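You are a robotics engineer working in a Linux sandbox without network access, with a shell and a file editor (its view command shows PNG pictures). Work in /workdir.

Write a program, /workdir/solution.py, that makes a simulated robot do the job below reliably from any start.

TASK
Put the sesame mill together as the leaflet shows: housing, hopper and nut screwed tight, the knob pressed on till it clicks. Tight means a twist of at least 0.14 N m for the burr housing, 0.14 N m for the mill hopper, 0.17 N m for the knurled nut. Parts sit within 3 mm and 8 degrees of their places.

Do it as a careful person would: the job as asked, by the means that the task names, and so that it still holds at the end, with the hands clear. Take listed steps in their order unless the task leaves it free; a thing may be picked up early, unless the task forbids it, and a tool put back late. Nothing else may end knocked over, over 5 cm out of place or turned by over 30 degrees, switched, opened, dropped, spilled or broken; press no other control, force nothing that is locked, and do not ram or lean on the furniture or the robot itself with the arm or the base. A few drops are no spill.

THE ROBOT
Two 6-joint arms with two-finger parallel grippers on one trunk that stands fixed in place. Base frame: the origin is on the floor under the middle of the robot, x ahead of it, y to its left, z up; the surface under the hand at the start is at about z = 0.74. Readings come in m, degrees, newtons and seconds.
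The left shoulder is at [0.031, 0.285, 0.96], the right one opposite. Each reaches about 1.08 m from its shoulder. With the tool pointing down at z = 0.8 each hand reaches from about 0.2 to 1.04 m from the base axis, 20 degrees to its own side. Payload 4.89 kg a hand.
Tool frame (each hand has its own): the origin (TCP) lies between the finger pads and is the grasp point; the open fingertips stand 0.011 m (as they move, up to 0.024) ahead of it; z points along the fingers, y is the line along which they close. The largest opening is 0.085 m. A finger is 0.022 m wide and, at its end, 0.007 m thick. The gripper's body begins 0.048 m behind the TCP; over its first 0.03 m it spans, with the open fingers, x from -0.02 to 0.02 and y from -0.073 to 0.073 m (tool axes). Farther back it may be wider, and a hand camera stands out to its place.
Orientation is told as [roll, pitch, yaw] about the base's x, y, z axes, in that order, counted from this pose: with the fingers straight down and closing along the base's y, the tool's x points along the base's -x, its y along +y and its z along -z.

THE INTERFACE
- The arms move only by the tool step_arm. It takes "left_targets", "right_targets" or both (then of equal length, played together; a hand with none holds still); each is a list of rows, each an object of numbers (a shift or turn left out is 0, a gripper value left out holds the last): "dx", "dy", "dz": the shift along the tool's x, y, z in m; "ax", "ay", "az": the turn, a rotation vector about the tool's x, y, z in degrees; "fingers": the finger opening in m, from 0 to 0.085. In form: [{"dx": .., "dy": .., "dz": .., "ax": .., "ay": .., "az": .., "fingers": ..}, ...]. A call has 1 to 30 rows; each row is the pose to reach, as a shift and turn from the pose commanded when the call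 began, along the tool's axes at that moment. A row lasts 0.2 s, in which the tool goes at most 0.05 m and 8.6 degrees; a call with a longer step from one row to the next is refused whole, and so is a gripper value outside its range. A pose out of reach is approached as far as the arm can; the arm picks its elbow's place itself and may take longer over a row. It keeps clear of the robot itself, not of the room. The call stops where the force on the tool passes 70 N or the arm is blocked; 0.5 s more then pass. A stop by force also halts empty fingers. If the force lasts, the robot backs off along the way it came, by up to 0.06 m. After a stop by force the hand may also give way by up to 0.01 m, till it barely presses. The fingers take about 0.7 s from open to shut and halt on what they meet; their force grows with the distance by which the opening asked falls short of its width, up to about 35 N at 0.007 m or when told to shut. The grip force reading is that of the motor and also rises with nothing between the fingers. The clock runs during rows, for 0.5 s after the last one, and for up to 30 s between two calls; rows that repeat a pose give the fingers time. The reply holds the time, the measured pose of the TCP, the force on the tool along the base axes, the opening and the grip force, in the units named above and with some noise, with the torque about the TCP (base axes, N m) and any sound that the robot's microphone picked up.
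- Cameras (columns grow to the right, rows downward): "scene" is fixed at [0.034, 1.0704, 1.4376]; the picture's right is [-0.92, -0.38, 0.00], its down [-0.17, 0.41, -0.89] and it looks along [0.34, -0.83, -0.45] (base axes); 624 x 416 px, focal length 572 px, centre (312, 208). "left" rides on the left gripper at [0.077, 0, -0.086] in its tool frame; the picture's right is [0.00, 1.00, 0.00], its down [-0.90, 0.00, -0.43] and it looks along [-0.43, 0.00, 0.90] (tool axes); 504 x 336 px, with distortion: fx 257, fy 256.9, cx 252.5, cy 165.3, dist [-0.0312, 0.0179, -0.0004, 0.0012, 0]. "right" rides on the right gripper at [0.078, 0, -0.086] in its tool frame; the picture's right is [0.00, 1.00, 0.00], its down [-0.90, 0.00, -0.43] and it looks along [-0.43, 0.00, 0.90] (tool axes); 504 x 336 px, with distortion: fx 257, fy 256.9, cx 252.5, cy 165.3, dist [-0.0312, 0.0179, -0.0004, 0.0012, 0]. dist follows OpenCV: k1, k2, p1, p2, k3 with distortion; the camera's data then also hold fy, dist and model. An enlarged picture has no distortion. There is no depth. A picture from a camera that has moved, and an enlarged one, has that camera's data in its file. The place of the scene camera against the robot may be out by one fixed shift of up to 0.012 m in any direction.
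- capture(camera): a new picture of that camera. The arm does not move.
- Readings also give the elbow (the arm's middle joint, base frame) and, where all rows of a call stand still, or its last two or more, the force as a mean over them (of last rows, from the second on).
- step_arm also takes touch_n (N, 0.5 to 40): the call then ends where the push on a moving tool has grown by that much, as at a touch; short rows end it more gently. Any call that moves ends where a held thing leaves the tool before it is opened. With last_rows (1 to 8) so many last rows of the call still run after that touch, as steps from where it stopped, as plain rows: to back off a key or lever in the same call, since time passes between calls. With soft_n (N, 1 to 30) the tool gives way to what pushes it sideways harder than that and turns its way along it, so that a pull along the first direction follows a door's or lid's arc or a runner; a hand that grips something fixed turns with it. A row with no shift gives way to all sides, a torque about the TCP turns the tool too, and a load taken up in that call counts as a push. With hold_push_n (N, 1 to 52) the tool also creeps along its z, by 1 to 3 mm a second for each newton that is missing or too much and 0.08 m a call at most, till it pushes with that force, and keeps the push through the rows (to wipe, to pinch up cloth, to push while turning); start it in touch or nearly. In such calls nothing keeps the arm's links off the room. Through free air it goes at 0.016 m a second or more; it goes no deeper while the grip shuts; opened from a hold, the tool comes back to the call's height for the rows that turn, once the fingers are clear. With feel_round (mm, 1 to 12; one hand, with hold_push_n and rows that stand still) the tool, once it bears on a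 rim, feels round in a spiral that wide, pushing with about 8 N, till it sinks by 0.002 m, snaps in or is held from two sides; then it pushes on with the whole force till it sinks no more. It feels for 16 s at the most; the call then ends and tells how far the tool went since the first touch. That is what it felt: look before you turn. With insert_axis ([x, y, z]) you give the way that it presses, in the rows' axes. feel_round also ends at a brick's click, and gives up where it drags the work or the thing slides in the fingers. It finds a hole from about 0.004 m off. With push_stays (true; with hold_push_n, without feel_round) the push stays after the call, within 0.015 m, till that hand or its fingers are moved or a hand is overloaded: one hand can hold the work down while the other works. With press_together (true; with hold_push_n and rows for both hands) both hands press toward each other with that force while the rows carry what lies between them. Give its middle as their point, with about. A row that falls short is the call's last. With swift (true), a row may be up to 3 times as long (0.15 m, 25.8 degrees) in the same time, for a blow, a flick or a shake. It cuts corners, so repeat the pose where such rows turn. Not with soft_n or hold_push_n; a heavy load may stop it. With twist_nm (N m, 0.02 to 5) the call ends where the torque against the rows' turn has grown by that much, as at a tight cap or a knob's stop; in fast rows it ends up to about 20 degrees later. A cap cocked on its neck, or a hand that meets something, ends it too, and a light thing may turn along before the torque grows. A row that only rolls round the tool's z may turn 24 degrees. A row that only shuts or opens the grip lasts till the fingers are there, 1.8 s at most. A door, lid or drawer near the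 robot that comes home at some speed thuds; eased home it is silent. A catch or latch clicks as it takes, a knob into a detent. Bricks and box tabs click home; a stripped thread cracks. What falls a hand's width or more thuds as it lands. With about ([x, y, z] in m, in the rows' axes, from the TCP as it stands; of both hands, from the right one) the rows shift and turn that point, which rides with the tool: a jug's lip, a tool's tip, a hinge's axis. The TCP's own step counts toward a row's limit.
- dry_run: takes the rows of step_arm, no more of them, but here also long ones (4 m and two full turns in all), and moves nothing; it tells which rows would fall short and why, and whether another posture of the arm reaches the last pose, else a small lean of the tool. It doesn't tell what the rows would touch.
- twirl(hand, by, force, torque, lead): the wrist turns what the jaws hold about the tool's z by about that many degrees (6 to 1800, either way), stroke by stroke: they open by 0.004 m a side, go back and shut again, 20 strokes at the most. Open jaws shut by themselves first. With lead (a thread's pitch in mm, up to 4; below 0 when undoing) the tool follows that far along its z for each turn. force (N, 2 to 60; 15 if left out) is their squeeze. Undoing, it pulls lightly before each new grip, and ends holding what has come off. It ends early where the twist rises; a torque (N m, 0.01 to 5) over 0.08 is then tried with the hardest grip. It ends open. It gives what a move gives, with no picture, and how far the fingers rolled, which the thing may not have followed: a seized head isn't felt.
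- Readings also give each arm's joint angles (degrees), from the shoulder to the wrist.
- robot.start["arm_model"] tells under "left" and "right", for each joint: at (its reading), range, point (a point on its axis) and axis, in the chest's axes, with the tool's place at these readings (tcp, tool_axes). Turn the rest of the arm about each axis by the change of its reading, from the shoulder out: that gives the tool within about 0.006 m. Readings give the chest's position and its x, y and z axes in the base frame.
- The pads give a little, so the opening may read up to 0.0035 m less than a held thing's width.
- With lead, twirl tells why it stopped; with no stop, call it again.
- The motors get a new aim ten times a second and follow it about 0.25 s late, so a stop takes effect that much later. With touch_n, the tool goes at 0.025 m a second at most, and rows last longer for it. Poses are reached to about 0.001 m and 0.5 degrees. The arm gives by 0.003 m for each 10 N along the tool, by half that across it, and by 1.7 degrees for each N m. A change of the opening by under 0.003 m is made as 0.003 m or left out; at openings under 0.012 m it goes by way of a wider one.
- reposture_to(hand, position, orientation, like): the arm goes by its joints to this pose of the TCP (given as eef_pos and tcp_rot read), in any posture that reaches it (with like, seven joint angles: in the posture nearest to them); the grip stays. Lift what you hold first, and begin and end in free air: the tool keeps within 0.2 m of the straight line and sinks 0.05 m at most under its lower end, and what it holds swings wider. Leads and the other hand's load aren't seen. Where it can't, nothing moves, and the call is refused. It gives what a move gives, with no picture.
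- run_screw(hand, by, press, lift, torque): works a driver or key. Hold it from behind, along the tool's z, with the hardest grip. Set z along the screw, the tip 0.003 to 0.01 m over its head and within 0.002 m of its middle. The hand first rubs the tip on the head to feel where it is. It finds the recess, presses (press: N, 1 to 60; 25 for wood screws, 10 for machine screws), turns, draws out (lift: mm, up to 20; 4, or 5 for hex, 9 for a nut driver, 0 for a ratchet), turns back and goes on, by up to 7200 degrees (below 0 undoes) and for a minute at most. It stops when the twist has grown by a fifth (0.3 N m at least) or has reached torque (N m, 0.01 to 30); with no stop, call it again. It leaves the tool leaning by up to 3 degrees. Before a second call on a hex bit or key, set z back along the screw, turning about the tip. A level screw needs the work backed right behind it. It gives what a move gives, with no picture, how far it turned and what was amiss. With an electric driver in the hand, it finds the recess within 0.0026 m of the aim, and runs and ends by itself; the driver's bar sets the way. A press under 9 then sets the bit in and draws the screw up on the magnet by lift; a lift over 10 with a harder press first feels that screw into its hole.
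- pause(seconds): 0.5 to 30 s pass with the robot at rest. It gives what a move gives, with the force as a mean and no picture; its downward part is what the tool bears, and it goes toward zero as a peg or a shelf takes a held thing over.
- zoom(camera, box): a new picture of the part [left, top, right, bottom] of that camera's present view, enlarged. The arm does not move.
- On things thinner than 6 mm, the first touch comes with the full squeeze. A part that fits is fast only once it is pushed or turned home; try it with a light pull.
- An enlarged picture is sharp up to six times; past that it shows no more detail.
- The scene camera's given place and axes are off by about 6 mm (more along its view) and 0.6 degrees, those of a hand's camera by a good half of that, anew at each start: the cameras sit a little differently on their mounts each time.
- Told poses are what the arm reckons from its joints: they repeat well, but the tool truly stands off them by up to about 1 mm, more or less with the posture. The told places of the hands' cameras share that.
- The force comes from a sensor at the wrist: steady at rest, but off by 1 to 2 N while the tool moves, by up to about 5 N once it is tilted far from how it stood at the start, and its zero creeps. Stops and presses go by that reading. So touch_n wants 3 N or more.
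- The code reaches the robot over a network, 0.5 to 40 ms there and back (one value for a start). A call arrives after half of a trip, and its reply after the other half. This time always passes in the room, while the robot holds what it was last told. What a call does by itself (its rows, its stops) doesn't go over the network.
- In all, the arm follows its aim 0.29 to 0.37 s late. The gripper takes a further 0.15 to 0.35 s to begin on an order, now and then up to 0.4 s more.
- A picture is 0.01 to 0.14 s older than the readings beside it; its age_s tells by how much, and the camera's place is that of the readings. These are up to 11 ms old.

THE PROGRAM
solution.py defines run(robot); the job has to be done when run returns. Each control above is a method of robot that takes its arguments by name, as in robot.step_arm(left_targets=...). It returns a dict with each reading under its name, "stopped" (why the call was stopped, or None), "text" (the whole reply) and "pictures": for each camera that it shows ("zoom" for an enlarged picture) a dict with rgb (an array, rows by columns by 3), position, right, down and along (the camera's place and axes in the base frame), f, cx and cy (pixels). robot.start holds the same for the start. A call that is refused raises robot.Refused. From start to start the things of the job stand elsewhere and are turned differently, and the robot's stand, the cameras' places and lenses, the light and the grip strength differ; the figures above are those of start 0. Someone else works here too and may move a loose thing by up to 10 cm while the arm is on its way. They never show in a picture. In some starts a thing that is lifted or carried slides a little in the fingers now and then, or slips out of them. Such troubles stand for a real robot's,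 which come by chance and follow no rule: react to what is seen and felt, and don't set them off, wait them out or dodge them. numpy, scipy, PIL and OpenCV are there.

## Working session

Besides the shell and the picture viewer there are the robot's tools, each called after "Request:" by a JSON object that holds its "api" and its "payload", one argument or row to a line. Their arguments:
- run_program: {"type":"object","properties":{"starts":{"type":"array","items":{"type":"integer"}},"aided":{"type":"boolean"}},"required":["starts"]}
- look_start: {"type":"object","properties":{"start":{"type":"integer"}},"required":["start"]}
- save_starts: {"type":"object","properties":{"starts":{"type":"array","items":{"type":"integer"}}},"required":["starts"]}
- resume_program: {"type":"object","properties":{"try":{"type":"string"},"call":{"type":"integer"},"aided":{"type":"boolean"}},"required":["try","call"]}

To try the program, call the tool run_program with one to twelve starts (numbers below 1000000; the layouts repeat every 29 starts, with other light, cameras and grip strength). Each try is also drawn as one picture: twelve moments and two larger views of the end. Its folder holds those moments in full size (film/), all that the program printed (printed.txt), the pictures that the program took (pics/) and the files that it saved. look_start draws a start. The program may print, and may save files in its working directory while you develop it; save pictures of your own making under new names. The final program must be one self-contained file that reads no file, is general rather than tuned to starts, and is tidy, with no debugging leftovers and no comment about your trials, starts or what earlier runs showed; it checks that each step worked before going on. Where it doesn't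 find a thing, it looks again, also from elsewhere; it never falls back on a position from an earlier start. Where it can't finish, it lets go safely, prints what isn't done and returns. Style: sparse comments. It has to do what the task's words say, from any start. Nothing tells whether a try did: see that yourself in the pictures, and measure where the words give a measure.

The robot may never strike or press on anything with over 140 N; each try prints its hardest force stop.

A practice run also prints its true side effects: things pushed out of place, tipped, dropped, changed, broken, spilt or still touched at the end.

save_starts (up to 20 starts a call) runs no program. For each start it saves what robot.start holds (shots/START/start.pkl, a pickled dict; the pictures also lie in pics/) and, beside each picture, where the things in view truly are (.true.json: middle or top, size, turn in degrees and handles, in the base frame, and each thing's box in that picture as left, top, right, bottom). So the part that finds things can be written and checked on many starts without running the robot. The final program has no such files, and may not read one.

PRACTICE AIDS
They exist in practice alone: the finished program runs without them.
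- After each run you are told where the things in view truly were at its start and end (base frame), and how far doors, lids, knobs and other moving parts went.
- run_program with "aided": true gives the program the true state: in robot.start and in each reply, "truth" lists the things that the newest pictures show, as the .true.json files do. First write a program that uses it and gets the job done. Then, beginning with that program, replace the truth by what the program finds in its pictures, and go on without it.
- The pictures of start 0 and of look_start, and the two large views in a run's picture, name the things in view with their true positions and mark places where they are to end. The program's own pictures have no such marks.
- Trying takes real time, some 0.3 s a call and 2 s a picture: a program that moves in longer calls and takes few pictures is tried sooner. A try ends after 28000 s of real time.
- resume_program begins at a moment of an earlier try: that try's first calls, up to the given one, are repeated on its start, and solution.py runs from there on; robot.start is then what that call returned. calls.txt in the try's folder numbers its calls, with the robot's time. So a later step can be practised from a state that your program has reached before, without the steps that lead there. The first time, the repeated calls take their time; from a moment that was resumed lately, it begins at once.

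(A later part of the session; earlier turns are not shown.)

Request:
{"api": "run_program", "payload": {
  "starts": [0,18,13,15]
}}

```text
start 0: the program ran to its end; ended at 960 s after 554 calls; force stops 0; side effects: none; picture: runs/032_start0/film.png
truly, at the start (base frame, m): mill cup middle [0.501, -0.068, 0.763], turned 67.0 degrees; mill shaft middle [0.514, 0.16, 0.803], turned -90.0 degrees; cone burr middle [0.473, 0.293, 0.762], turned 75.0 degrees; ring burr middle [0.444, 0.05, 0.752], turned -112.0 degrees; spacer sleeve middle [0.635, 0.377, 0.762], turned -31.0 degrees; hopper lid middle [0.24, -0.208, 0.748], turned -160.0 degrees; mill crank middle [0.523, -0.287, 0.768], turned -87.0 degrees; burr housing middle [0.298, 0.157, 0.764], turned -174.0 degrees; mill hopper middle [0.43, -0.237, 0.774], turned -8.0 degrees; knurled nut middle [0.455, -0.339, 0.757], turned -131.0 degrees; crank knob middle [0.405, -0.538, 0.752], turned 90.0 degrees; crank board middle [0.435, -0.33, 0.749], turned -87.0 degrees; burr board middle [0.424, 0.24, 0.752], turned -90.0 degrees; mill leaflet middle [0.729, 0.008, 0.873], turned -94.0 degrees
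truly, at the end (base frame, m): mill cup middle [0.499, -0.067, 0.763], turned 67.0 degrees; ring burr middle [0.499, -0.067, 0.804], turned 180.0 degrees; spacer sleeve middle [0.499, -0.066, 0.841], turned -58.0 degrees; hopper lid middle [0.499, -0.067, 0.852], turned -152.0 degrees; mill crank middle [0.499, -0.033, 0.872], turned 90.0 degrees; burr housing middle [0.499, -0.067, 0.793], turned 1.0 degrees; mill hopper middle [0.499, -0.067, 0.825], turned 172.0 degrees; knurled nut middle [0.499, -0.065, 0.884], turned 37.0 degrees; crank knob middle [0.499, 0.001, 0.881], turned -139.0 degrees; crank board middle [0.435, -0.33, 0.749], turned -87.0 degrees; napkin middle [0.512, -0.794, 0.763], its own corners [[0.52, -0.81, 0.74], [0.603, -0.778, 0.741], [0.452, -0.775, 0.793], [0.417, -0.751, 0.741]], 15% lying open
75 False foot 4.4 [ 0.8 -1.   0. ] [-0.21  0.01  0.05] 0.0239
[378] stroke 525 False foot 4.2 [-2.  -0.7  0.6] [-0.08  0.17  0.02] 0.0236
[385] stroke 675 False foot 3.9 [-0.4 -0.3 -0.9] [0.04 0.02 0.03] 0.0239
[392] stroke 825 False foot 3.6 [ 0.6  0.  -0.3] [-0.06  0.16  0.02] 0.0239
[399] stroke 975 False foot 3.3 [ 0.1 -0.1 -0.4] [-0.01  0.05  0.01] 0.0236
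[406] stroke 1126 False foot 3.2 [-0.3  0.5 -0.4] [0.2  0.12 0.03] 0.0239
[413] stroke 1276 False foot 2.9 [ 0.2 -0.2 -0.1] [-0.02  0.13  0.03] 0.0239
[420] stroke 1426 False foot 2.5 [-0.4  0.   0.2] [-0.13  0.2   0.04] 0.0236
[427] stroke 1576 False foot 2.1 [0.4 0.1 2.9] [-0.05  0.09  0.02] 0.0239
[434] stroke 1726 False foot 1.8 [ 0.2 -0.3 -0.1] [-0.02  0.11  0.04] 0.0236
[441] stroke 1875 False foot 1.5 [-0.5  0.  -0.6] [-0.06  0.06  0.03] 0.0236
[448] stroke 2025 False foot 1.1 [-0.1  0.1 -0.1] [-0.05  0.    0.04] 0.0239
[455] stroke 2175 False foot 0.8 [ 0.7 -1.4 -0.4] [-0.22  0.01  0.05] 0.0236
[462] stroke 2326 False foot 0.5 [-0.7  0.1 -0.4] [-0.07  0.    0.1 ] 0.0239
[469] stroke 2420 True foot 0.4 [ 0.8 -0.1  0.2] [-0.06  0.08 -0.01] 0.0236
[493] twists [np.float64(0.16), np.float64(0.18), np.float64(0.18), np.float64(0.13), np.float64(0.27), np.float64(0.17), np.float64(0.17), np.float64(0.28), np.float64(0.21)]
[498] snapshot pre_knob t=866
[502] locate knob (391.3 -532.8 750.4 t83.4>-19 y-16.5) match 0.72 0.71 free (391.3 -532.8 750.4 t83.4>-19 y-16.5)
stand up 17.420521272572177 (419.7 -542.4 767.5 t48.4>-19 y-18.6) (398.6 -549.4 772.7 t35.0>-120 y60.0)
[511] gripped knob 0.0239 merit 19.7 (420.0 -542.3 767.1 t48.6>-19 y-18.6)
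[514] held knob (404.8 -537.0 761.0 t0.2>162 y60.2) kept match 0.69 (-7.5 -0.3 -33.7 t34.9>0 y-0.1) -> (-7.6 0.4 -33.8 t34.9>1 y0.5)
[522] locate knob (405.9 -537.5 740.6 t0.0>-103 y-0.0) match 0.79 0.70 free (405.9 -537.2 740.4 t0.9>-94 y-0.0)
[531] gripped knob 0.0236 merit 20.0 (405.3 -537.1 775.6 t0.2>90 y0.0)
[534] mill lid (498.9 -65.8 844.7 t0.0>144 y-179.5) match 0.60
[535] crank crank (498.9 -65.9 864.4 t0.6>-108 y90.1) match 0.75
[536] held knob (554.8 2.6 910.3 t0.1>-127 y-0.1) kept match 0.79 (0.6 -0.3 -35.0 t0.2>-90 y-0.0) -> (0.5 0.5 -35.1 t0.2>-86 y0.0)
[541] lowered knob left -0.7 palm -57.4 True [1.  0.8 0.8]
[541] snapshot knob_on t=939
[550] press 14 [ 0.1  1.1 12.8] (499.0 2.6 918.5 t0.4>-146 y0.5) False
[551] SOUND heard: snap
[551] press 24 [ 0.4  2.6 23.5] (499.7 4.0 917.0 t0.6>-149 y0.4) True
The mill is put together.
end t=960 calls=554

start 18: the program ran to its end; ended at 154 s after 76 calls; force stops 0; side effects: none; picture: runs/032_start18/film.png
truly, at the start (base frame, m): mill cup middle [0.623, -0.077, 0.763], turned 54.0 degrees; mill shaft middle [0.64, 0.159, 0.803], turned -94.0 degrees; cone burr middle [0.607, 0.293, 0.762], turned -23.0 degrees; ring burr middle [0.748, 0.255, 0.752], turned 77.0 degrees; spacer sleeve middle [0.501, 0.447, 0.762], turned -14.0 degrees; hopper lid middle [0.498, -0.432, 0.757], turned 4.0 degrees; mill crank middle [0.664, -0.311, 0.768], turned -94.0 degrees; burr housing middle [0.462, 0.237, 0.764], turned 163.0 degrees; mill hopper middle [0.68, -0.442, 0.774], turned 82.0 degrees; knurled nut middle [0.571, -0.325, 0.757], turned -170.0 degrees; crank knob middle [0.676, -0.206, 0.752], turned -54.0 degrees; crank board middle [0.571, -0.343, 0.749], turned -94.0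 degrees; burr board middle [0.556, 0.246, 0.752], turned -94.0 degrees; mill leaflet middle [0.855, -0.01, 0.873], turned -91.0 degrees
truly, at the end (base frame, m): mill cup middle [0.623, -0.077, 0.763], turned 54.0 degrees; mill shaft middle [0.64, 0.159, 0.803], turned -94.0 degrees; cone burr middle [0.607, 0.293, 0.762], turned -23.0 degrees; ring burr middle [0.748, 0.255, 0.752], turned 77.0 degrees; spacer sleeve middle [0.501, 0.447, 0.762], turned -14.0 degrees; hopper lid middle [0.498, -0.432, 0.757], turned 4.0 degrees; mill crank middle [0.664, -0.311, 0.768], turned -94.0 degrees; burr housing middle [0.462, 0.237, 0.764], turned 163.0 degrees; mill hopper middle [0.68, -0.442, 0.774], turned 82.0 degrees; knurled nut middle [0.571, -0.325, 0.757], turned -170.0 degrees; crank knob middle [0.676, -0.206, 0.752], turned -54.0 degrees; crank board middle [0.571, -0.343, 0.749], turned -94.0 degrees
[14] glance cup (625.4 -74.2 736.6 t0.9>-132 y-0.1) 0.68 | 
calibrate left 6 [ -2.73   0.7   -5.7    1.     0.82  -0.96 622.94 -77.5  786.62] 0.171
calibrate right 6 [ -1.73   0.36  -1.71  -1.55   1.36  -2.26 622.88 -77.57 786.46] 0.172
boards [[0.555, 0.245, -4.5], [0.57, -0.343, -4.5]] leaflet (757.5 -10.0 740.5 t0.0>0 y-1.5)
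[60] glance knob (691.5 -207.0 750.6 t85.2>178 y-179.9) 0.80 | housing 0.14 shaft 0.11 cone 0.15 ring 0.30 sleeve 0.17 hopper 0.13 lid 0.21 crank 0.22 nut 0.24
[62] glance cone (607.7 292.9 746.3 t0.0>94 y-0.0) 0.62 | housing 0.10 shaft 0.41 ring 0.19 sleeve 0.18 hopper 0.07 lid 0.10 crank 0.42 nut 0.14
[63] glance ring (750.5 255.0 739.0 t1.4>-170 y0.0) 0.84 | housing 0.38 shaft 0.15 sleeve 0.19 hopper 0.38 lid 0.20 crank 0.18 nut 0.14
[65] glance sleeve (502.1 449.1 735.1 t0.3>-173 y0.0) 0.76 | housing 0.11 shaft 0.20 hopper 0.06 lid 0.09 crank 0.22 nut 0.04
[66] glance nut (573.4 -325.8 751.1 t8.4>63 y-0.2) 0.59 | housing 0.16 shaft 0.38 hopper 0.20 lid 0.19 crank 0.06
[67] glance hopper (460.2 233.6 744.6 t8.6>44 y30.0) 0.65 | housing 0.62 shaft 0.00 lid 0.42 crank 0.23
[69] glance lid (498.8 -432.2 749.8 t0.4>141 y-0.0) 0.74 | housing 0.21 shaft 0.13 crank 0.12
[71] glance crank (667.0 -279.1 753.5 t2.6>-70 y-90.3) 0.56 | housing 0.07 shaft 0.33
[73] glance shaft (641.0 159.3 751.4 t0.4>135 y0.0) 0.64 | housing 0.10
[74] glance housing (1100.9 -75.9 741.6 t11.3>-59 y-60.0) 0.36 | 
[74] snapshot pre_housing t=146
Again: the right arm cannot look there.
Again: the right arm cannot look there.
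Again: the right arm cannot look there.
Again: the right arm cannot look there.
Again: the right arm cannot look there.
Not finished: the right arm cannot look there. Not done: housing, shaft, cone, ring, sleeve, hopper, lid, crank, nut, knob.
end t=154 calls=76

start 13: the program ran to its end; ended at 547 s after 366 calls; force stops 0; side effects: none; picture: runs/032_start13/film.png
truly, at the start (base frame, m): mill cup middle [0.68, 0.075, 0.763], turned 50.0 degrees; mill shaft middle [0.679, 0.285, 0.803], turned -90.0 degrees; cone burr middle [0.606, 0.346, 0.762], turned 75.0 degrees; ring burr middle [0.779, 0.488, 0.752], turned -155.0 degrees; spacer sleeve middle [0.534, 0.255, 0.771], turned 18.0 degrees; hopper lid middle [0.55, -0.017, 0.748], turned 102.0 degrees; mill crank middle [0.697, -0.203, 0.768], turned -100.0 degrees; burr housing middle [0.47, 0.449, 0.764], turned -46.0 degrees; mill hopper middle [0.668, -0.334, 0.774], turned -14.0 degrees; knurled nut middle [0.659, -0.184, 0.757], turned -118.0 degrees; crank knob middle [0.462, -0.138, 0.755], turned 169.0 degrees; crank board middle [0.602, -0.225, 0.749], turned -100.0 degrees; burr board middle [0.589, 0.366, 0.752], turned -90.0 degrees; mill leaflet middle [0.891, 0.045, 0.873], turned -89.0 degrees
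truly, at the end (base frame, m): mill cup middle [0.681, 0.074, 0.763], turned -96.0 degrees; mill shaft middle [0.681, 0.074, 0.834], turned -90.0 degrees; cone burr middle [0.681, 0.074, 0.807], turned 90.0 degrees; ring burr middle [0.779, 0.488, 0.752], turned -155.0 degrees; spacer sleeve middle [0.534, 0.255, 0.771], turned 18.0 degrees; hopper lid middle [0.55, -0.017, 0.748], turned 102.0 degrees; mill crank middle [0.697, -0.203, 0.768], turned -100.0 degrees; burr housing middle [0.681, 0.074, 0.794], turned 94.0 degrees; mill hopper middle [0.668, -0.334, 0.774], turned -14.0 degrees; knurled nut middle [0.659, -0.184, 0.757], turned -118.0 degrees; crank knob middle [0.462, -0.138, 0.755], turned 169.0 degrees; burr board middle [0.589, 0.366, 0.752], turned -90.0 degrees; napkin middle [0.712, -0.644, 0.763], its own corners [[0.72, -0.66, 0.74], [0.803, -0.628, 0.741], [0.652, -0.625, 0.793], [0.617, -0.601, 0.741]], 15% lying open
0.2>38 y30.2) -> (-0.3 0.0 -96.4 t0.2>22 y30.2)
[266] lowered shaft left 3.3 palm -113.9 True [ 0.5 -0.7  0.2]
[269] mill housing (680.9 74.6 777.4 t0.0>179 y34.7) match 0.61
[270] held shaft (738.4 74.6 825.2 t0.3>17 y30.2) kept match 0.51 (-0.3 0.0 -96.4 t0.2>22 y30.2) -> (-0.4 -0.1 -96.3 t0.3>27 y30.3)
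[275] lowered shaft left 2.9 palm -113.8 True [ 0.4 -0.3  0.7]
[278] held shaft (678.6 285.3 770.5 t0.2>-1 y27.1) kept match 0.50 (-0.4 -0.1 -96.3 t0.3>27 y30.3) -> (-0.4 -0.1 -96.3 t0.4>15 y30.6)
Again: the shaft does not go into its place.
[286] locate shaft (678.4 285.8 750.3 t0.0>138 y25.5) match 0.72 0.48 free (678.5 285.7 750.4 t0.1>146 y-0.0)
[295] gripped shaft 0.0072 merit 20.2 (679.0 285.1 847.1 t0.1>-95 y-4.7)
[298] mill housing (681.2 74.3 777.5 t0.0>175 y39.7) match 0.63
[299] held shaft (738.4 73.1 825.6 t0.4>107 y30.1) kept match 0.46 (-0.6 0.5 -96.8 t0.1>93 y30.2) -> (-0.6 0.0 -96.8 t0.3>102 y30.3)
[304] lowered shaft left 4.1 palm -114.3 True [ 0.4 -0.2  0.4]
[307] mill housing (681.0 74.3 777.5 t0.1>178 y29.3) match 0.61
[308] held shaft (738.1 74.7 822.1 t1.6>19 y30.5) SLID match 0.54 (-0.6 0.0 -96.8 t0.3>102 y30.3) -> (-0.5 -0.4 -99.4 t1.4>31 y30.2)
[311] lowered shaft left 1.5 palm -116.9 True [ 0.4 -0.2  0.2]
[313] snapshot pre_cone t=465
[317] locate cone (606.4 346.5 749.4 t0.0>-162 y15.3) match 0.62 0.72 free (606.8 346.9 749.7 t1.5>-151 y0.0)
[323] gripped cone 0.018 merit 20.1 (606.9 345.9 789.1 t0.4>102 y-14.7)
[326] mill housing (681.0 74.6 777.4 t0.0>-174 y43.2) match 0.57
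[327] shaft tip (681.0 74.9 778.4 t0.0>-81 y30.9) match 0.46
[328] held cone (739.1 74.5 905.5 t0.2>-84 y30.8) kept match 0.64 (-0.8 0.8 -39.7 t0.4>-64 y30.0) -> (-0.7 0.2 -39.6 t0.5>-52 y30.5)
[333] lowered cone left 8.2 palm 7.6 True [-0.2  0.3 -0.5]
[336] check cone (680.8 74.5 794.9 t0.2>172 y30.4) match 0.61 up 2.7
Again: the cone has not sunk to its seat.
[341] gripped cone 0.0364 merit 13.7 (681.2 75.2 840.2 t0.2>117 y0.4)
Again: the cone was not gripped.
[348] gripped cone 0.0364 merit 13.1 (681.1 73.2 840.1 t0.1>-60 y-59.5)
Again: the cone was not gripped.
[352] gripped cone 0.0364 merit 13.0 (680.9 74.3 840.0 t0.3>-165 y60.3)
Again: the cone was not gripped.
[359] gripped cone 0.0364 merit 1.7 (680.4 74.4 840.1 t0.3>136 y0.6)
Again: the cone was not gripped.
[363] gripped cone 0.0364 merit 1.1 (681.2 74.4 840.2 t0.2>120 y-59.6)
Not finished: the cone was not gripped. Not done: cone, ring, sleeve, hopper, lid, crank, nut, knob.
end t=547 calls=366

start 15: the program ran to its end; ended at 570 s after 357 calls; force stops 0; side effects: none; picture: runs/032_start15/film.png
truly, at the start (base frame, m): mill cup middle [0.416, 0.022, 0.763], turned -42.0 degrees; mill shaft middle [0.519, 0.213, 0.803], turned -79.0 degrees; cone burr middle [0.409, 0.237, 0.762], turned 52.0 degrees; ring burr middle [0.285, 0.138, 0.757], turned 82.0 degrees; spacer sleeve middle [0.408, 0.349, 0.771], turned -68.0 degrees; hopper lid middle [0.483, -0.468, 0.756], turned -173.0 degrees; mill crank middle [0.525, -0.294, 0.768], turned -90.0 degrees; burr housing middle [0.703, 0.297, 0.755], turned 166.0 degrees; mill hopper middle [0.282, -0.247, 0.771], turned -130.0 degrees; knurled nut middle [0.378, -0.336, 0.757], turned -71.0 degrees; crank knob middle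 [0.393, -0.148, 0.752], turned -33.0 degrees; mill leaflet middle [0.74, -0.069, 0.873], turned -79.0 degrees; burr board middle [0.416, 0.274, 0.752], turned -79.0 degrees; crank board middle [0.435, -0.332, 0.749], turned -90.0 degrees
truly, at the end (base frame, m): mill cup middle [0.417, 0.022, 0.763], turned -41.0 degrees; mill shaft middle [0.417, 0.022, 0.833], turned -91.0 degrees; cone burr middle [0.417, 0.022, 0.806], turned 30.0 degrees; ring burr middle [0.417, 0.022, 0.804], turned -14.0 degrees; spacer sleeve middle [0.417, 0.022, 0.841], turned -68.0 degrees; hopper lid middle [0.483, -0.468, 0.756], turned -173.0 degrees; mill crank middle [0.525, -0.294, 0.768], turned -90.0 degrees; burr housing middle [0.417, 0.022, 0.793], turned -14.0 degrees; mill hopper middle [0.282, -0.247, 0.771], turned -130.0 degrees; knurled nut middle [0.378, -0.336, 0.757], turned -71.0 degrees; crank knob middle [0.393, -0.148, 0.752], turned -33.0 degrees; crank board middle [0.435, -0.332, 0.749], turned -90.0 degrees; napkin middle [0.512, -0.794, 0.763], its own corners [[0.52, -0.81, 0.74], [0.603, -0.778, 0.741], [0.452, -0.775, 0.793], [0.417, -0.751, 0.741]], 15% lying open; burr board middle [0.416, 0.274, 0.752], turned -79.0 degrees
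eat.
[269] gripped ring 0.0409 merit 13.6 (416.7 23.0 839.9 t0.5>-38 y-0.7)
[272] mill housing (417.1 22.3 778.7 t0.1>173 y-33.7) match 0.72
[273] held ring (475.2 21.3 904.7 t0.2>72 y-31.9) kept match 0.49 (0.4 -1.0 -40.0 t0.4>143 y-29.8) -> (0.4 0.1 -40.0 t0.4>133 y-30.1)
[278] lowered ring left 8.6 palm 7.8 False [-0.1 -0.1 -0.3]
[281] check ring (416.9 22.4 799.7 t0.0>-45 y-33.0) match 0.67 up 6.8
Again: the ring has not sunk to its seat.
[290] gripped ring 0.0409 merit 13.8 (417.0 22.2 839.3 t0.1>-3 y-2.9)
[293] mill housing (417.0 22.2 778.7 t0.0>172 y-14.5) match 0.72
[294] held ring (475.5 19.3 905.0 t0.1>-50 y-34.1) kept match 0.53 (-0.0 0.2 -39.6 t0.1>-162 y-30.1) -> (-0.1 0.5 -39.6 t0.1>-164 y-30.6)
[299] lowered ring left 8.6 palm 8.2 False [ 0.2 -0.1 -0.3]
[302] check ring (416.8 22.4 792.2 t0.2>130 y-14.3) match 0.71 up -0.7
[302] snapshot pre_sleeve t=488
[306] locate sleeve (408.2 349.2 748.7 t0.0>170 y0.0) match 0.83 0.76 free (408.6 349.1 748.7 t0.6>169 y0.0)
[315] gripped sleeve 0.0148 merit 19.9 (408.1 348.3 797.9 t0.2>153 y-0.2)
[318] mill housing (416.7 22.0 778.8 t0.0>-1 y-14.5) match 0.73
[319] shaft tip (416.6 22.5 779.8 t0.0>102 y-32.6) match 0.60
[320] held sleeve (472.5 22.3 906.6 t0.0>-115 y-0.0) kept match 0.65 (-0.1 1.0 -49.2 t0.2>-27 y0.2) -> (-0.1 0.7 -49.2 t0.2>-35 y0.2)
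[323] lowered sleeve left 0.4 palm -26.8 True [0.1 0.2 1.5]
[325] snapshot pre_hopper t=521
[330] locate hopper (287.9 -246.4 748.0 t14.6>179 y179.8) match 0.68 0.78 free (287.9 -246.4 748.0 t14.6>179 y179.8)
Again: the right arm did not arrive (out of reach).
[335] locate hopper (288.0 -246.4 748.3 t14.7>179 y179.9) match 0.68 0.80 free (288.0 -246.4 748.3 t14.7>179 y179.9)
Again: the right arm did not arrive (out of reach).
[340] locate hopper (288.1 -246.4 747.7 t14.6>179 y179.8) match 0.66 0.81 free (288.1 -246.4 747.7 t14.6>179 y179.8)
Again: the right arm did not arrive (out of reach).
[345] locate hopper (287.9 -246.2 747.9 t14.6>179 y179.9) match 0.70 0.80 free (287.9 -246.2 747.9 t14.6>179 y179.9)
Again: the right arm did not arrive (out of reach).
[350] locate hopper (288.1 -246.4 747.9 t14.7>179 y179.7) match 0.69 0.80 free (288.1 -246.4 747.9 t14.7>179 y179.7)
Again: the right arm did not arrive (out of reach).
[355] locate hopper (288.0 -246.3 748.0 t14.7>179 y179.8) match 0.68 0.79 free (288.0 -246.3 748.0 t14.7>179 y179.8)
Not finished: the right arm did not arrive (out of reach). Not done: hopper, lid, crank, nut, knob.
end t=570 calls=357
```

View /workdir/runs/032_start0/film.png

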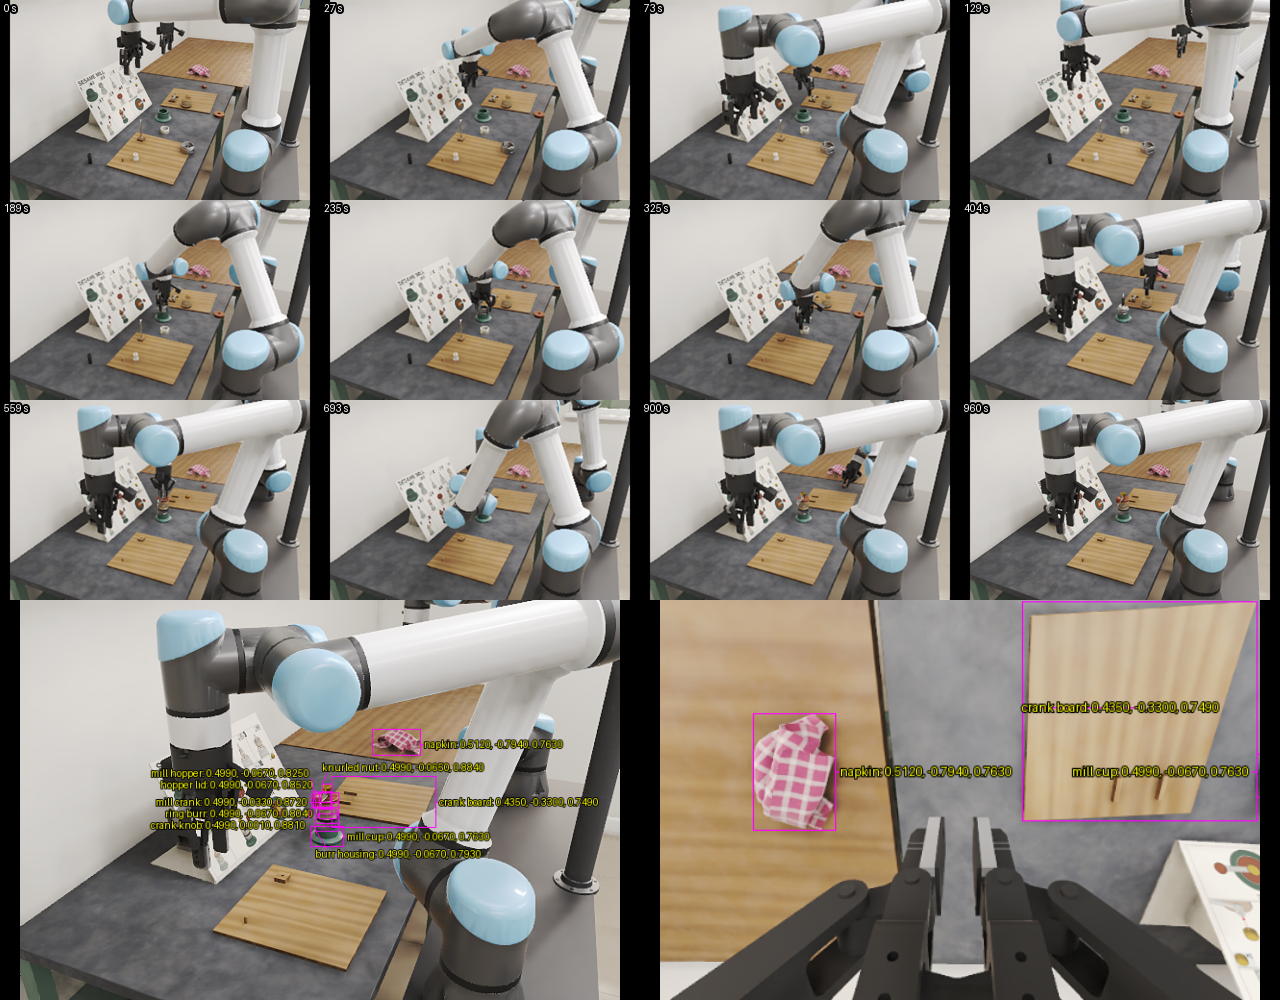

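```bash
cd /workdir; cat /tmp/geo.txt; cut -c1-190 runs/032_start0/printed.txt | head -125
```

```text
0 ok rows 1763 calls 249 slack 5.0 ('lid', 'right', [0.24, -0.208, 0.767]) leaflet 42 ('sleeve',) [] [] 9s
1 ok rows 1745 calls 249 slack 20.0 ('knob', 'right', [0.419, -0.509, 0.773]) leaflet 58 ('crank',) [] [] 8s
2 ok rows 1780 calls 249 slack 14.0 ('housing', 'left', [0.387, 0.36, 0.768]) leaflet 10 ('sleeve',) [] [] 10s
3 ok rows 1720 calls 249 slack 19.0 ('hopper', 'right', [0.42, -0.388, 0.794]) leaflet 50 ('crank',) [] [] 9s
4 ok rows 1724 calls 250 slack 20.0 ('housing', 'left', [0.41, 0.284, 0.765]) leaflet 182 ('knob',) [] [] 10s
5 ok rows 1705 calls 249 slack 6.0 ('sleeve', 'left', [0.255, 0.23, 0.798]) leaflet 56 ('knob',) [] [] 8s
6 ok rows 1748 calls 250 slack 16.0 ('ring', 'left', [0.312, 0.187, 0.789]) leaflet 50 ('knob',) [] [] 9s
7 ok rows 1747 calls 249 slack 19.0 ('sleeve', 'left', [0.415, 0.344, 0.798]) leaflet 54 ('hopper',) [] [] 9s
8 ok rows 1957 calls 261 slack -90.0 ('knob', 'right', [0.807, 0.093, 0.924]) leaflet 44 ('ring',) [] [] 12s
9 ok rows 1756 calls 250 slack 23.0 ('sleeve', 'left', [0.446, 0.473, 0.798]) leaflet 31 ('knob',) ['knob-1.1'] [] 9s
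10 ok rows 1741 calls 249 slack 17.0 ('knob', 'right', [0.752, 0.105, 0.945]) leaflet 197 ('sleeve',) [] [] 9s
11 ok rows 1760 calls 248 slack 12.0 ('lid', 'right', [0.381, -0.42, 0.774]) leaflet 59 ('housing',) [] [] 10s
12 ok rows 1820 calls 261 slack -4.0 ('lid', 'right', [0.28, -0.411, 0.776]) leaflet 29 ('hopper',) ['lid-997.8'] [] 12s
13 ok rows 1752 calls 250 slack 11.0 ('knob', 'right', [0.732, 0.143, 0.948]) leaflet 44 ('ring',) [] [] 11s
14 ok rows 1708 calls 248 slack 24.0 ('hopper', 'right', [0.45, -0.451, 0.795]) leaflet 52 ('sleeve',) [] [] 8s
15 ok rows 1733 calls 250 slack 7.0 ('hopper', 'right', [0.282, -0.247, 0.795]) leaflet 19 ('housing',) [] [] 8s
16 ok rows 1838 calls 260 slack 9.0 ('ring', 'left', [0.352, 0.453, 0.789]) leaflet 46 ('hopper',) [] [] 11s
17 ok rows 1798 calls 261 slack 4.0 ('sleeve', 'left', [0.296, 0.296, 0.765]) leaflet 33 ('knob',) ['sleeve10.8'] [] 11s
18 ok rows 1800 calls 250 slack 22.0 ('knob', 'right', [0.678, -0.219, 0.774]) leaflet 22 ('ring',) [] [] 23s
19 ok rows 1696 calls 249 slack 2.0 ('knob', 'right', [0.318, -0.171, 0.8]) leaflet 81 ('housing',) ['knob-998.2'] [] 28s
20 ok rows 1726 calls 249 slack 24.0 ('nut', 'left', [0.619, 0.092, 0.903]) leaflet 280 ('housing',) [] [] 23s
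21 ok rows 1768 calls 250 slack -5.0 ('lid', 'right', [0.272, -0.411, 0.773]) leaflet 31 ('knob',) ['lid-997.8'] [] 9s
22 ok rows 1761 calls 248 slack 20.0 ('knob', 'right', [0.431, -0.406, 0.782]) leaflet 31 ('housing',) [] [] 10s
23 ok rows 1772 calls 249 slack 18.0 ('knob', 'right', [0.464, -0.103, 0.833]) leaflet 60 ('housing',) [] [] 11s
24 ok rows 1755 calls 248 slack 6.0 ('hopper', 'right', [0.331, -0.428, 0.796]) leaflet 72 ('housing',) [] [] 10s
25 ok rows 1782 calls 249 slack 19.0 ('lid', 'right', [0.416, -0.511, 0.775]) leaflet 61 ('housing',) [] [] 9s
26 ok rows 1836 calls 251 slack 24.0 ('nut', 'right', [0.599, -0.098, 0.908]) leaflet 45 ('crank',) [] [] 9s
27 ok rows 1721 calls 250 slack 24.0 ('nut', 'left', [0.614, 0.16, 0.872]) leaflet 160 ('knob',) [] [] 8s
28 ok rows 1725 calls 248 slack 20.0 ('knob', 'right', [0.549, -0.324, 0.787]) leaflet 66 ('hopper',) [] [] 10s
[14] glance cup (497.8 -65.7 730.1 t0.8>-86 y-0.0) 0.66 | 
calibrate left 6 [ -2.06  -1.21  -4.18  -1.98   8.67  -0.38 501.79 -67.39 786.94] 0.152
calibrate right 6 [  1.36   4.72  -6.69  -8.03  -4.14  -3.32 500.78 -67.22 786.98] 0.209
boards [[0.425, 0.24, 0.0], [0.435, -0.33, 3.0]] leaflet (630.0 12.5 741.0 t0.0>0 y-3.0)
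[60] glance ring (444.5 48.8 738.2 t1.7>97 y-0.0) 0.82 | housing 0.39 shaft 0.18 cone 0.27 sleeve 0.27 hopper 0.36 lid 0.25 crank 0.23 nut 0.10 knob 0.22
[61] glance cone (473.5 294.5 748.2 t0.3>-81 y-0.0) 0.61 | housing 0.09 shaft 0.27 sleeve 0.17 hopper 0.07 lid 0.13 crank 0.43 nut 0.16 knob 0.27
[63] glance lid (242.3 -206.3 739.2 t10.9>-126 y-120.1) 0.83 | housing 0.31 shaft 0.13 sleeve 0.68 hopper 0.42 crank 0.22 nut 0.10 knob 0.35
[65] glance sleeve (635.9 378.8 737.0 t0.6>172 y0.0) 0.72 | housing 0.13 shaft 0.21 hopper 0.06 crank 0.21 nut 0.06 knob 0.20
[67] glance nut (457.7 -339.3 745.2 t3.6>-133 y-0.1) 0.66 | housing 0.11 shaft 0.28 hopper 0.12 crank 0.09 knob 0.55
[69] glance hopper (430.9 -236.9 749.1 t0.4>163 y0.0) 0.69 | housing 0.42 shaft 0.33 crank 0.15 knob 0.43
[71] glance housing (298.3 157.7 748.9 t1.0>13 y-0.0) 0.59 | shaft 0.17 crank 0.29 knob 0.32
[73] glance crank (523.1 -254.9 754.6 t2.6>159 y-87.2) 0.81 | shaft 0.34 knob 0.24
[75] glance knob (392.0 -534.3 750.8 t67.0>-9 y1.8) 0.63 | shaft 0.07
[77] glance shaft (201.9 -195.6 740.9 t0.6>-152 y-0.0) 0.29 | 
[79] glance shaft (201.3 231.8 740.7 t1.8>-162 y-0.0) 0.08 | 
[80] glance shaft (215.2 173.5 741.4 t1.1>177 y0.0) 0.27 | 
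[81] glance shaft (164.5 -102.2 741.6 t0.8>-17 y-0.0) 0.19 | 
[82] glance None  0.00 | shaft 0.00
[84] glance shaft (514.9 160.6 749.7 t0.2>178 y0.0) 0.61 | 
[84] snapshot pre_housing t=159
[89] locate housing (298.5 157.5 750.1 t0.0>-178 y5.8) match 0.76 0.64 free (298.7 157.5 750.0 t0.3>179 y0.0)
[98] gripped housing 0.058 merit 19.6 (298.3 157.3 775.4 t0.1>6 y5.7)
[101] mill cup (501.4 -67.2 741.0 t0.0>-169 y0.0) match 0.64
[102] held housing (558.1 -68.2 806.2 t0.4>139 y0.0) kept match 0.65 (0.3 0.1 -25.3 t0.1>180 y0.1) -> (0.3 -0.0 -25.4 t0.2>178 y-0.1)
[107] lowered housing left 4.7 palm -64.1 True [-0.4 -0.4  1.1]
[107] snapshot housing_on t=193
[109] stroke 110 False foot 3.3 [-3.1  3.1 16.1] [0.16 0.14 0.05] 0.058
[118] stroke 330 False foot 0.4 [-5.4 -1.4 17.4] [0.15 0.21 0.07] 0.0576
[129] stroke 538 True foot -1.8 [-1.6 -1.2 18.8] [0.16 0.19 0.42] 0.058
[132] snapshot pre_shaft t=243
[136] locate shaft (514.5 160.7 750.5 t0.0>-174 y28.0) match 0.65 0.49 free (514.6 160.8 750.8 t0.2>-168 y-0.0)
[145] gripped shaft 0.0072 merit 20.2 (514.8 161.3 846.7 t0.0>0 y-1.6)
[148] mill housing (500.9 -66.9 779.2 t0.0>161 y1.6) match 0.80
[149] held shaft (560.0 -66.3 827.6 t0.1>-74 y29.6) kept match 0.46 (-0.3 -0.6 -96.2 t0.0>-173 y29.6) -> (-0.3 -0.4 -96.2 t0.1>62 y29.4)
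[154] lowered shaft left 0.5 palm -113.7 True [ 0.1 -0.4  0.8]
[156] snapshot pre_cone t=279
[160] locate cone (473.3 293.7 749.8 t0.0>168 y14.8) match 0.69 0.69 free (473.6 293.8 750.7 t2.0>-170 y-0.0)
[169] gripped cone 0.018 merit 20.1 (473.4 293.8 788.3 t0.1>-15 y-15.1)
[172] mill housing (500.8 -67.1 779.2 t0.0>-163 y1.7) match 0.72
[173] shaft tip (500.3 -66.7 780.2 t0.0>-52 y31.0) match 0.58
[174] held cone (558.0 -68.2 904.5 t0.2>167 y29.4) kept match 0.63 (-0.1 -0.1 -38.5 t0.1>-180 y29.9) -> (-0.1 0.0 -38.6 t0.1>-175 y30.1)
[179] lowered cone left 8.5 palm 8.6 False [ 0.4 -0.3 -0.1]
[182] check cone (500.6 -66.9 793.5 t0.2>171 y30.8) match 0.60 up -0.5
[182] snapshot pre_ring t=316
[186] locate ring (444.7 50.2 741.4 t0.0>-160 y-111.8) match 0.70 0.57 free (445.1 50.4 741.2 t1.3>-160 y-180.0)
[195] gripped ring 0.0409 merit 20.2 (444.7 50.4 781.5 t0.2>-97 y-6.6)
[198] mill housing (501.0 -66.8 779.2 t0.0>104 y1.6) match 0.77
[199] held ring (518.7 -122.3 905.0 t0.1>-40 y-177.7) kept match 0.50 (-0.0 -0.3 -40.1 t0.2>91 y-105.2) -> (-0.0 -0.0 -40.2 t0.1>87 y-104.8)
[204] lowered ring left 7.8 palm 7.6 False [ 0.1 -0.7 -0.1]
[207] check ring (500.8 -66.9 793.7 t0.2>-142 y179.9) match 0.67 up 0.4
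[207] snapshot pre_sleeve t=353
[211] locate sleeve (634.7 377.4 740.9 t0.0>-140 y-0.0) match 0.79 0.74 free (635.2 377.5 740.9 t0.8>-174 y-0.0)
[220] gripped sleeve 0.0148 merit 20.2 (634.9 377.4 790.7 t0.3>90 y0.1)
[223] mill housing (501.0 -66.9 779.2 t0.0>5 y1.6) match 0.71
[224] shaft tip (500.7 -66.5 780.2 t0.0>60 y27.4) match 0.63
[225] held sleeve (558.4 -66.8 906.9 t0.1>167 y-0.1) kept match 0.62 (-0.2 0.3 -49.8 t0.3>-90 y-0.1) -> (-0.2 0.1 -49.8 t0.3>-97 y-0.2)
[230] lowered sleeve left 0.9 palm -27.4 True [-0.8  0.   1.9]
[232] snapshot pre_hopper t=392
[237] locate hopper (429.8 -236.0 749.7 t0.0>159 y-0.0) match 0.64 0.71 free (430.0 -236.1 749.7 t0.4>135 y-0.0)
[246] gripped hopper 0.058 merit 20.2 (429.7 -235.6 799.1 t0.5>101 y0.0)
[249] mill housing (500.1 -66.9 779.2 t0.0>-52 y1.6) match 0.72
[250] held hopper (558.5 -65.2 904.6 t0.3>-85 y-0.6) kept match 0.69 (0.1 0.0 -49.4 t0.5>-79 y-0.0) -> (-0.2 0.8 -49.5 t0.5>-99 y-0.5)
[255] lowered hopper left 4.1 palm -9.9 True [-0.2  0.   1. ]
[255] snapshot hopper_on t=432
[257] stroke 110 False foot 3.0 [-0.2 -0.5 16.2] [-0.09  0.28  0.02] 0.058
[266] stroke 330 False foot 1.1 [-1.9 -4.7 17.4] [-0.11  0.46  0.04] 0.058
[277] stroke 540 True foot -1.0 [-1.3  1.1 19.2] [-0.04  0.25  0.36] 0.058
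[280] snapshot pre_lid t=482
[284] locate lid (239.4 -207.7 740.8 t0.0>163 y179.9) match 0.86 0.71 free (239.6 -207.8 740.7 t0.7>151 y179.9)
[290] gripped lid 0.0576 merit 17.2 (239.4 -207.8 768.6 t0.2>-117 y-0.1)
[293] mill hopper (499.9 -66.9 801.6 t0.1>137 y0.0) match 0.70
[294] shaft tip (499.9 -66.5 780.2 t0.0>-81 y35.0) match 0.61
[295] held lid (557.5 -66.6 907.0 t0.2>180 y-179.8) kept match 0.76 (-0.0 -0.0 -27.8 t0.2>64 y-180.0) -> (-0.2 0.5 -27.9 t0.2>112 y-179.7)
[300] lowered lid left -0.6 palm -31.4 True [0.6 0.2 1. ]
[302] snapshot pre_crank t=517
[306] locate crank (521.0 -254.1 759.5 t0.0>-175 y-86.7) match 0.75 0.74 free (521.3 -254.3 759.5 t1.4>156 y156.0)
[315] gripped crank 0.0187 merit 19.3 (520.5 -254.4 786.1 t0.4>60 y-86.7)
[319] mill lid (500.5 -67.2 844.6 t0.0>75 y-179.5) match 0.82
[320] shaft tip (499.9 -67.3 780.2 t0.0>160 y31.6) match 0.54
[321] held crank (494.3 -9.6 905.8 t0.4>22 y95.1) kept match 0.75 (-0.4 0.6 -26.6 t0.4>-34 y0.0) -> (-0.3 0.6 -26.6 t0.4>-36 y0.1)
[326] lowered crank left -0.4 palm -49.8 True [ 0.4 -0.1  1. ]
[329] snapshot pre_nut t=562
[333] locate nut (455.4 -337.8 749.1 t0.0>174 y-0.0) match 0.82 0.72 free (455.6 -337.9 749.0 t0.9>159 y-0.0)
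[342] gripped nut 0.0239 merit 20.2 (455.9 -337.7 776.1 t0.6>-18 y0.1)
[345] mill lid (500.3 -66.6 844.6 t0.0>104 y-179.5) match 0.73
[346] shaft tip (499.2 -65.2 780.2 t0.0>-59 y19.8) match 0.46
[347] crank crank (499.4 -65.6 864.3 t6.9>91 y92.6) match 0.70
[348] held nut (496.8 -9.4 906.7 t1.1>-66 y94.6) kept match 0.68 (-0.2 -0.2 -27.0 t0.6>162 y-0.1) -> (-0.2 0.4 -27.0 t0.7>165 y0.0)
[353] lowered nut left 5.5 palm -62.0 True [ 0.8 -0.3  1. ]
[353] snapshot nut_on t=598
[357] stroke 75 False foot 5.3 [ 1.6 -1.9  0.6] [-0.11  0.03  0.03] 0.0239
[364] stroke 225 False foot 4.8 [ 0.5 -0.3  2.9] [-0.04  0.14  0.02] 0.0236
[371] stroke 375 False foot 4.4 [ 0.8 -1.   0. ] [-0.21  0.01  0.05] 0.0239
[378] stroke 525 False foot 4.2 [-2.  -0.7  0.6] [-0.08  0.17  0.02] 0.0236
[385] stroke 675 False foot 3.9 [-0.4 -0.3 -0.9] [0.04 0.02 0.03] 0.0239
[392] stroke 825 False foot 3.6 [ 0.6  0.  -0.3] [-0.06  0.16  0.02] 0.0239
[399] stroke 975 False foot 3.3 [ 0.1 -0.1 -0.4] [-0.01  0.05  0.01] 0.0236
[406] stroke 1126 False foot 3.2 [-0.3  0.5 -0.4] [0.2  0.12 0.03] 0.0239
[413] stroke 1276 False foot 2.9 [ 0.2 -0.2 -0.1] [-0.02  0.13  0.03] 0.0239
[420] stroke 1426 False foot 2.5 [-0.4  0.   0.2] [-0.13  0.2   0.04] 0.0236
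[427] stroke 1576 False foot 2.1 [0.4 0.1 2.9] [-0.05  0.09  0.02] 0.0239
[434] stroke 1726 False foot 1.8 [ 0.2 -0.3 -0.1] [-0.02  0.11  0.04] 0.0236
[441] stroke 1875 False foot 1.5 [-0.5  0.  -0.6] [-0.06  0.06  0.03] 0.0236
[448] stroke 2025 False foot 1.1 [-0.1  0.1 -0.1] [-0.05  0.    0.04] 0.0239
[455] stroke 2175 False foot 0.8 [ 0.7 -1.4 -0.4] [-0.22  0.01  0.05] 0.0236
[462] stroke 2326 False foot 0.5 [-0.7  0.1 -0.4] [-0.07  0.    0.1 ] 0.0239
[469] stroke 2420 True foot 0.4 [ 0.8 -0.1  0.2] [-0.06  0.08 -0.01] 0.0236
[493] twists [np.float64(0.16), np.float64(0.18), np.float64(0.18), np.float64(0.13), np.float64(0.27), np.float64(0.17), np.float64(0.17), np.float64(0.28), np.float64(0.21)]
[498] snapshot pre_knob t=866
[502] locate knob (391.3 -532.8 750.4 t83.4>-19 y-16.5) match 0.72 0.71 free (391.3 -532.8 750.4 t83.4>-19 y-16.5)
stand up 17.420521272572177 (419.7 -542.4 767.5 t48.4>-19 y-18.6) (398.6 -549.4 772.7 t35.0>-120 y60.0)
[511] gripped knob 0.0239 merit 19.7 (420.0 -542.3 767.1 t48.6>-19 y-18.6)
[514] held knob (404.8 -537.0 761.0 t0.2>162 y60.2) kept match 0.69 (-7.5 -0.3 -33.7 t34.9>0 y-0.1) -> (-7.6 0.4 -33.8 t34.9>1 y0.5)
[522] locate knob (405.9 -537.5 740.6 t0.0>-103 y-0.0) match 0.79 0.70 free (405.9 -537.2 740.4 t0.9>-94 y-0.0)
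[531] gripped knob 0.0236 merit 20.0 (405.3 -537.1 775.6 t0.2>90 y0.0)
[534] mill lid (498.9 -65.8 844.7 t0.0>144 y-179.5) match 0.60
[535] crank crank (498.9 -65.9 864.4 t0.6>-108 y90.1) match 0.75
[536] held knob (554.8 2.6 910.3 t0.1>-127 y-0.1) kept match 0.79 (0.6 -0.3 -35.0 t0.2>-90 y-0.0) -> (0.5 0.5 -35.1 t0.2>-86 y0.0)
[541] lowered knob left -0.7 palm -57.4 True [1.  0.8 0.8]
[541] snapshot knob_on t=939
[550] press 14 [ 0.1  1.1 12.8] (499.0 2.6 918.5 t0.4>-146 y0.5) False
[551] SOUND heard: snap
[551] press 24 [ 0.4  2.6 23.5] (499.7 4.0 917.0 t0.6>-149 y0.4) True
The mill is put together.
end t=960 calls=554
```

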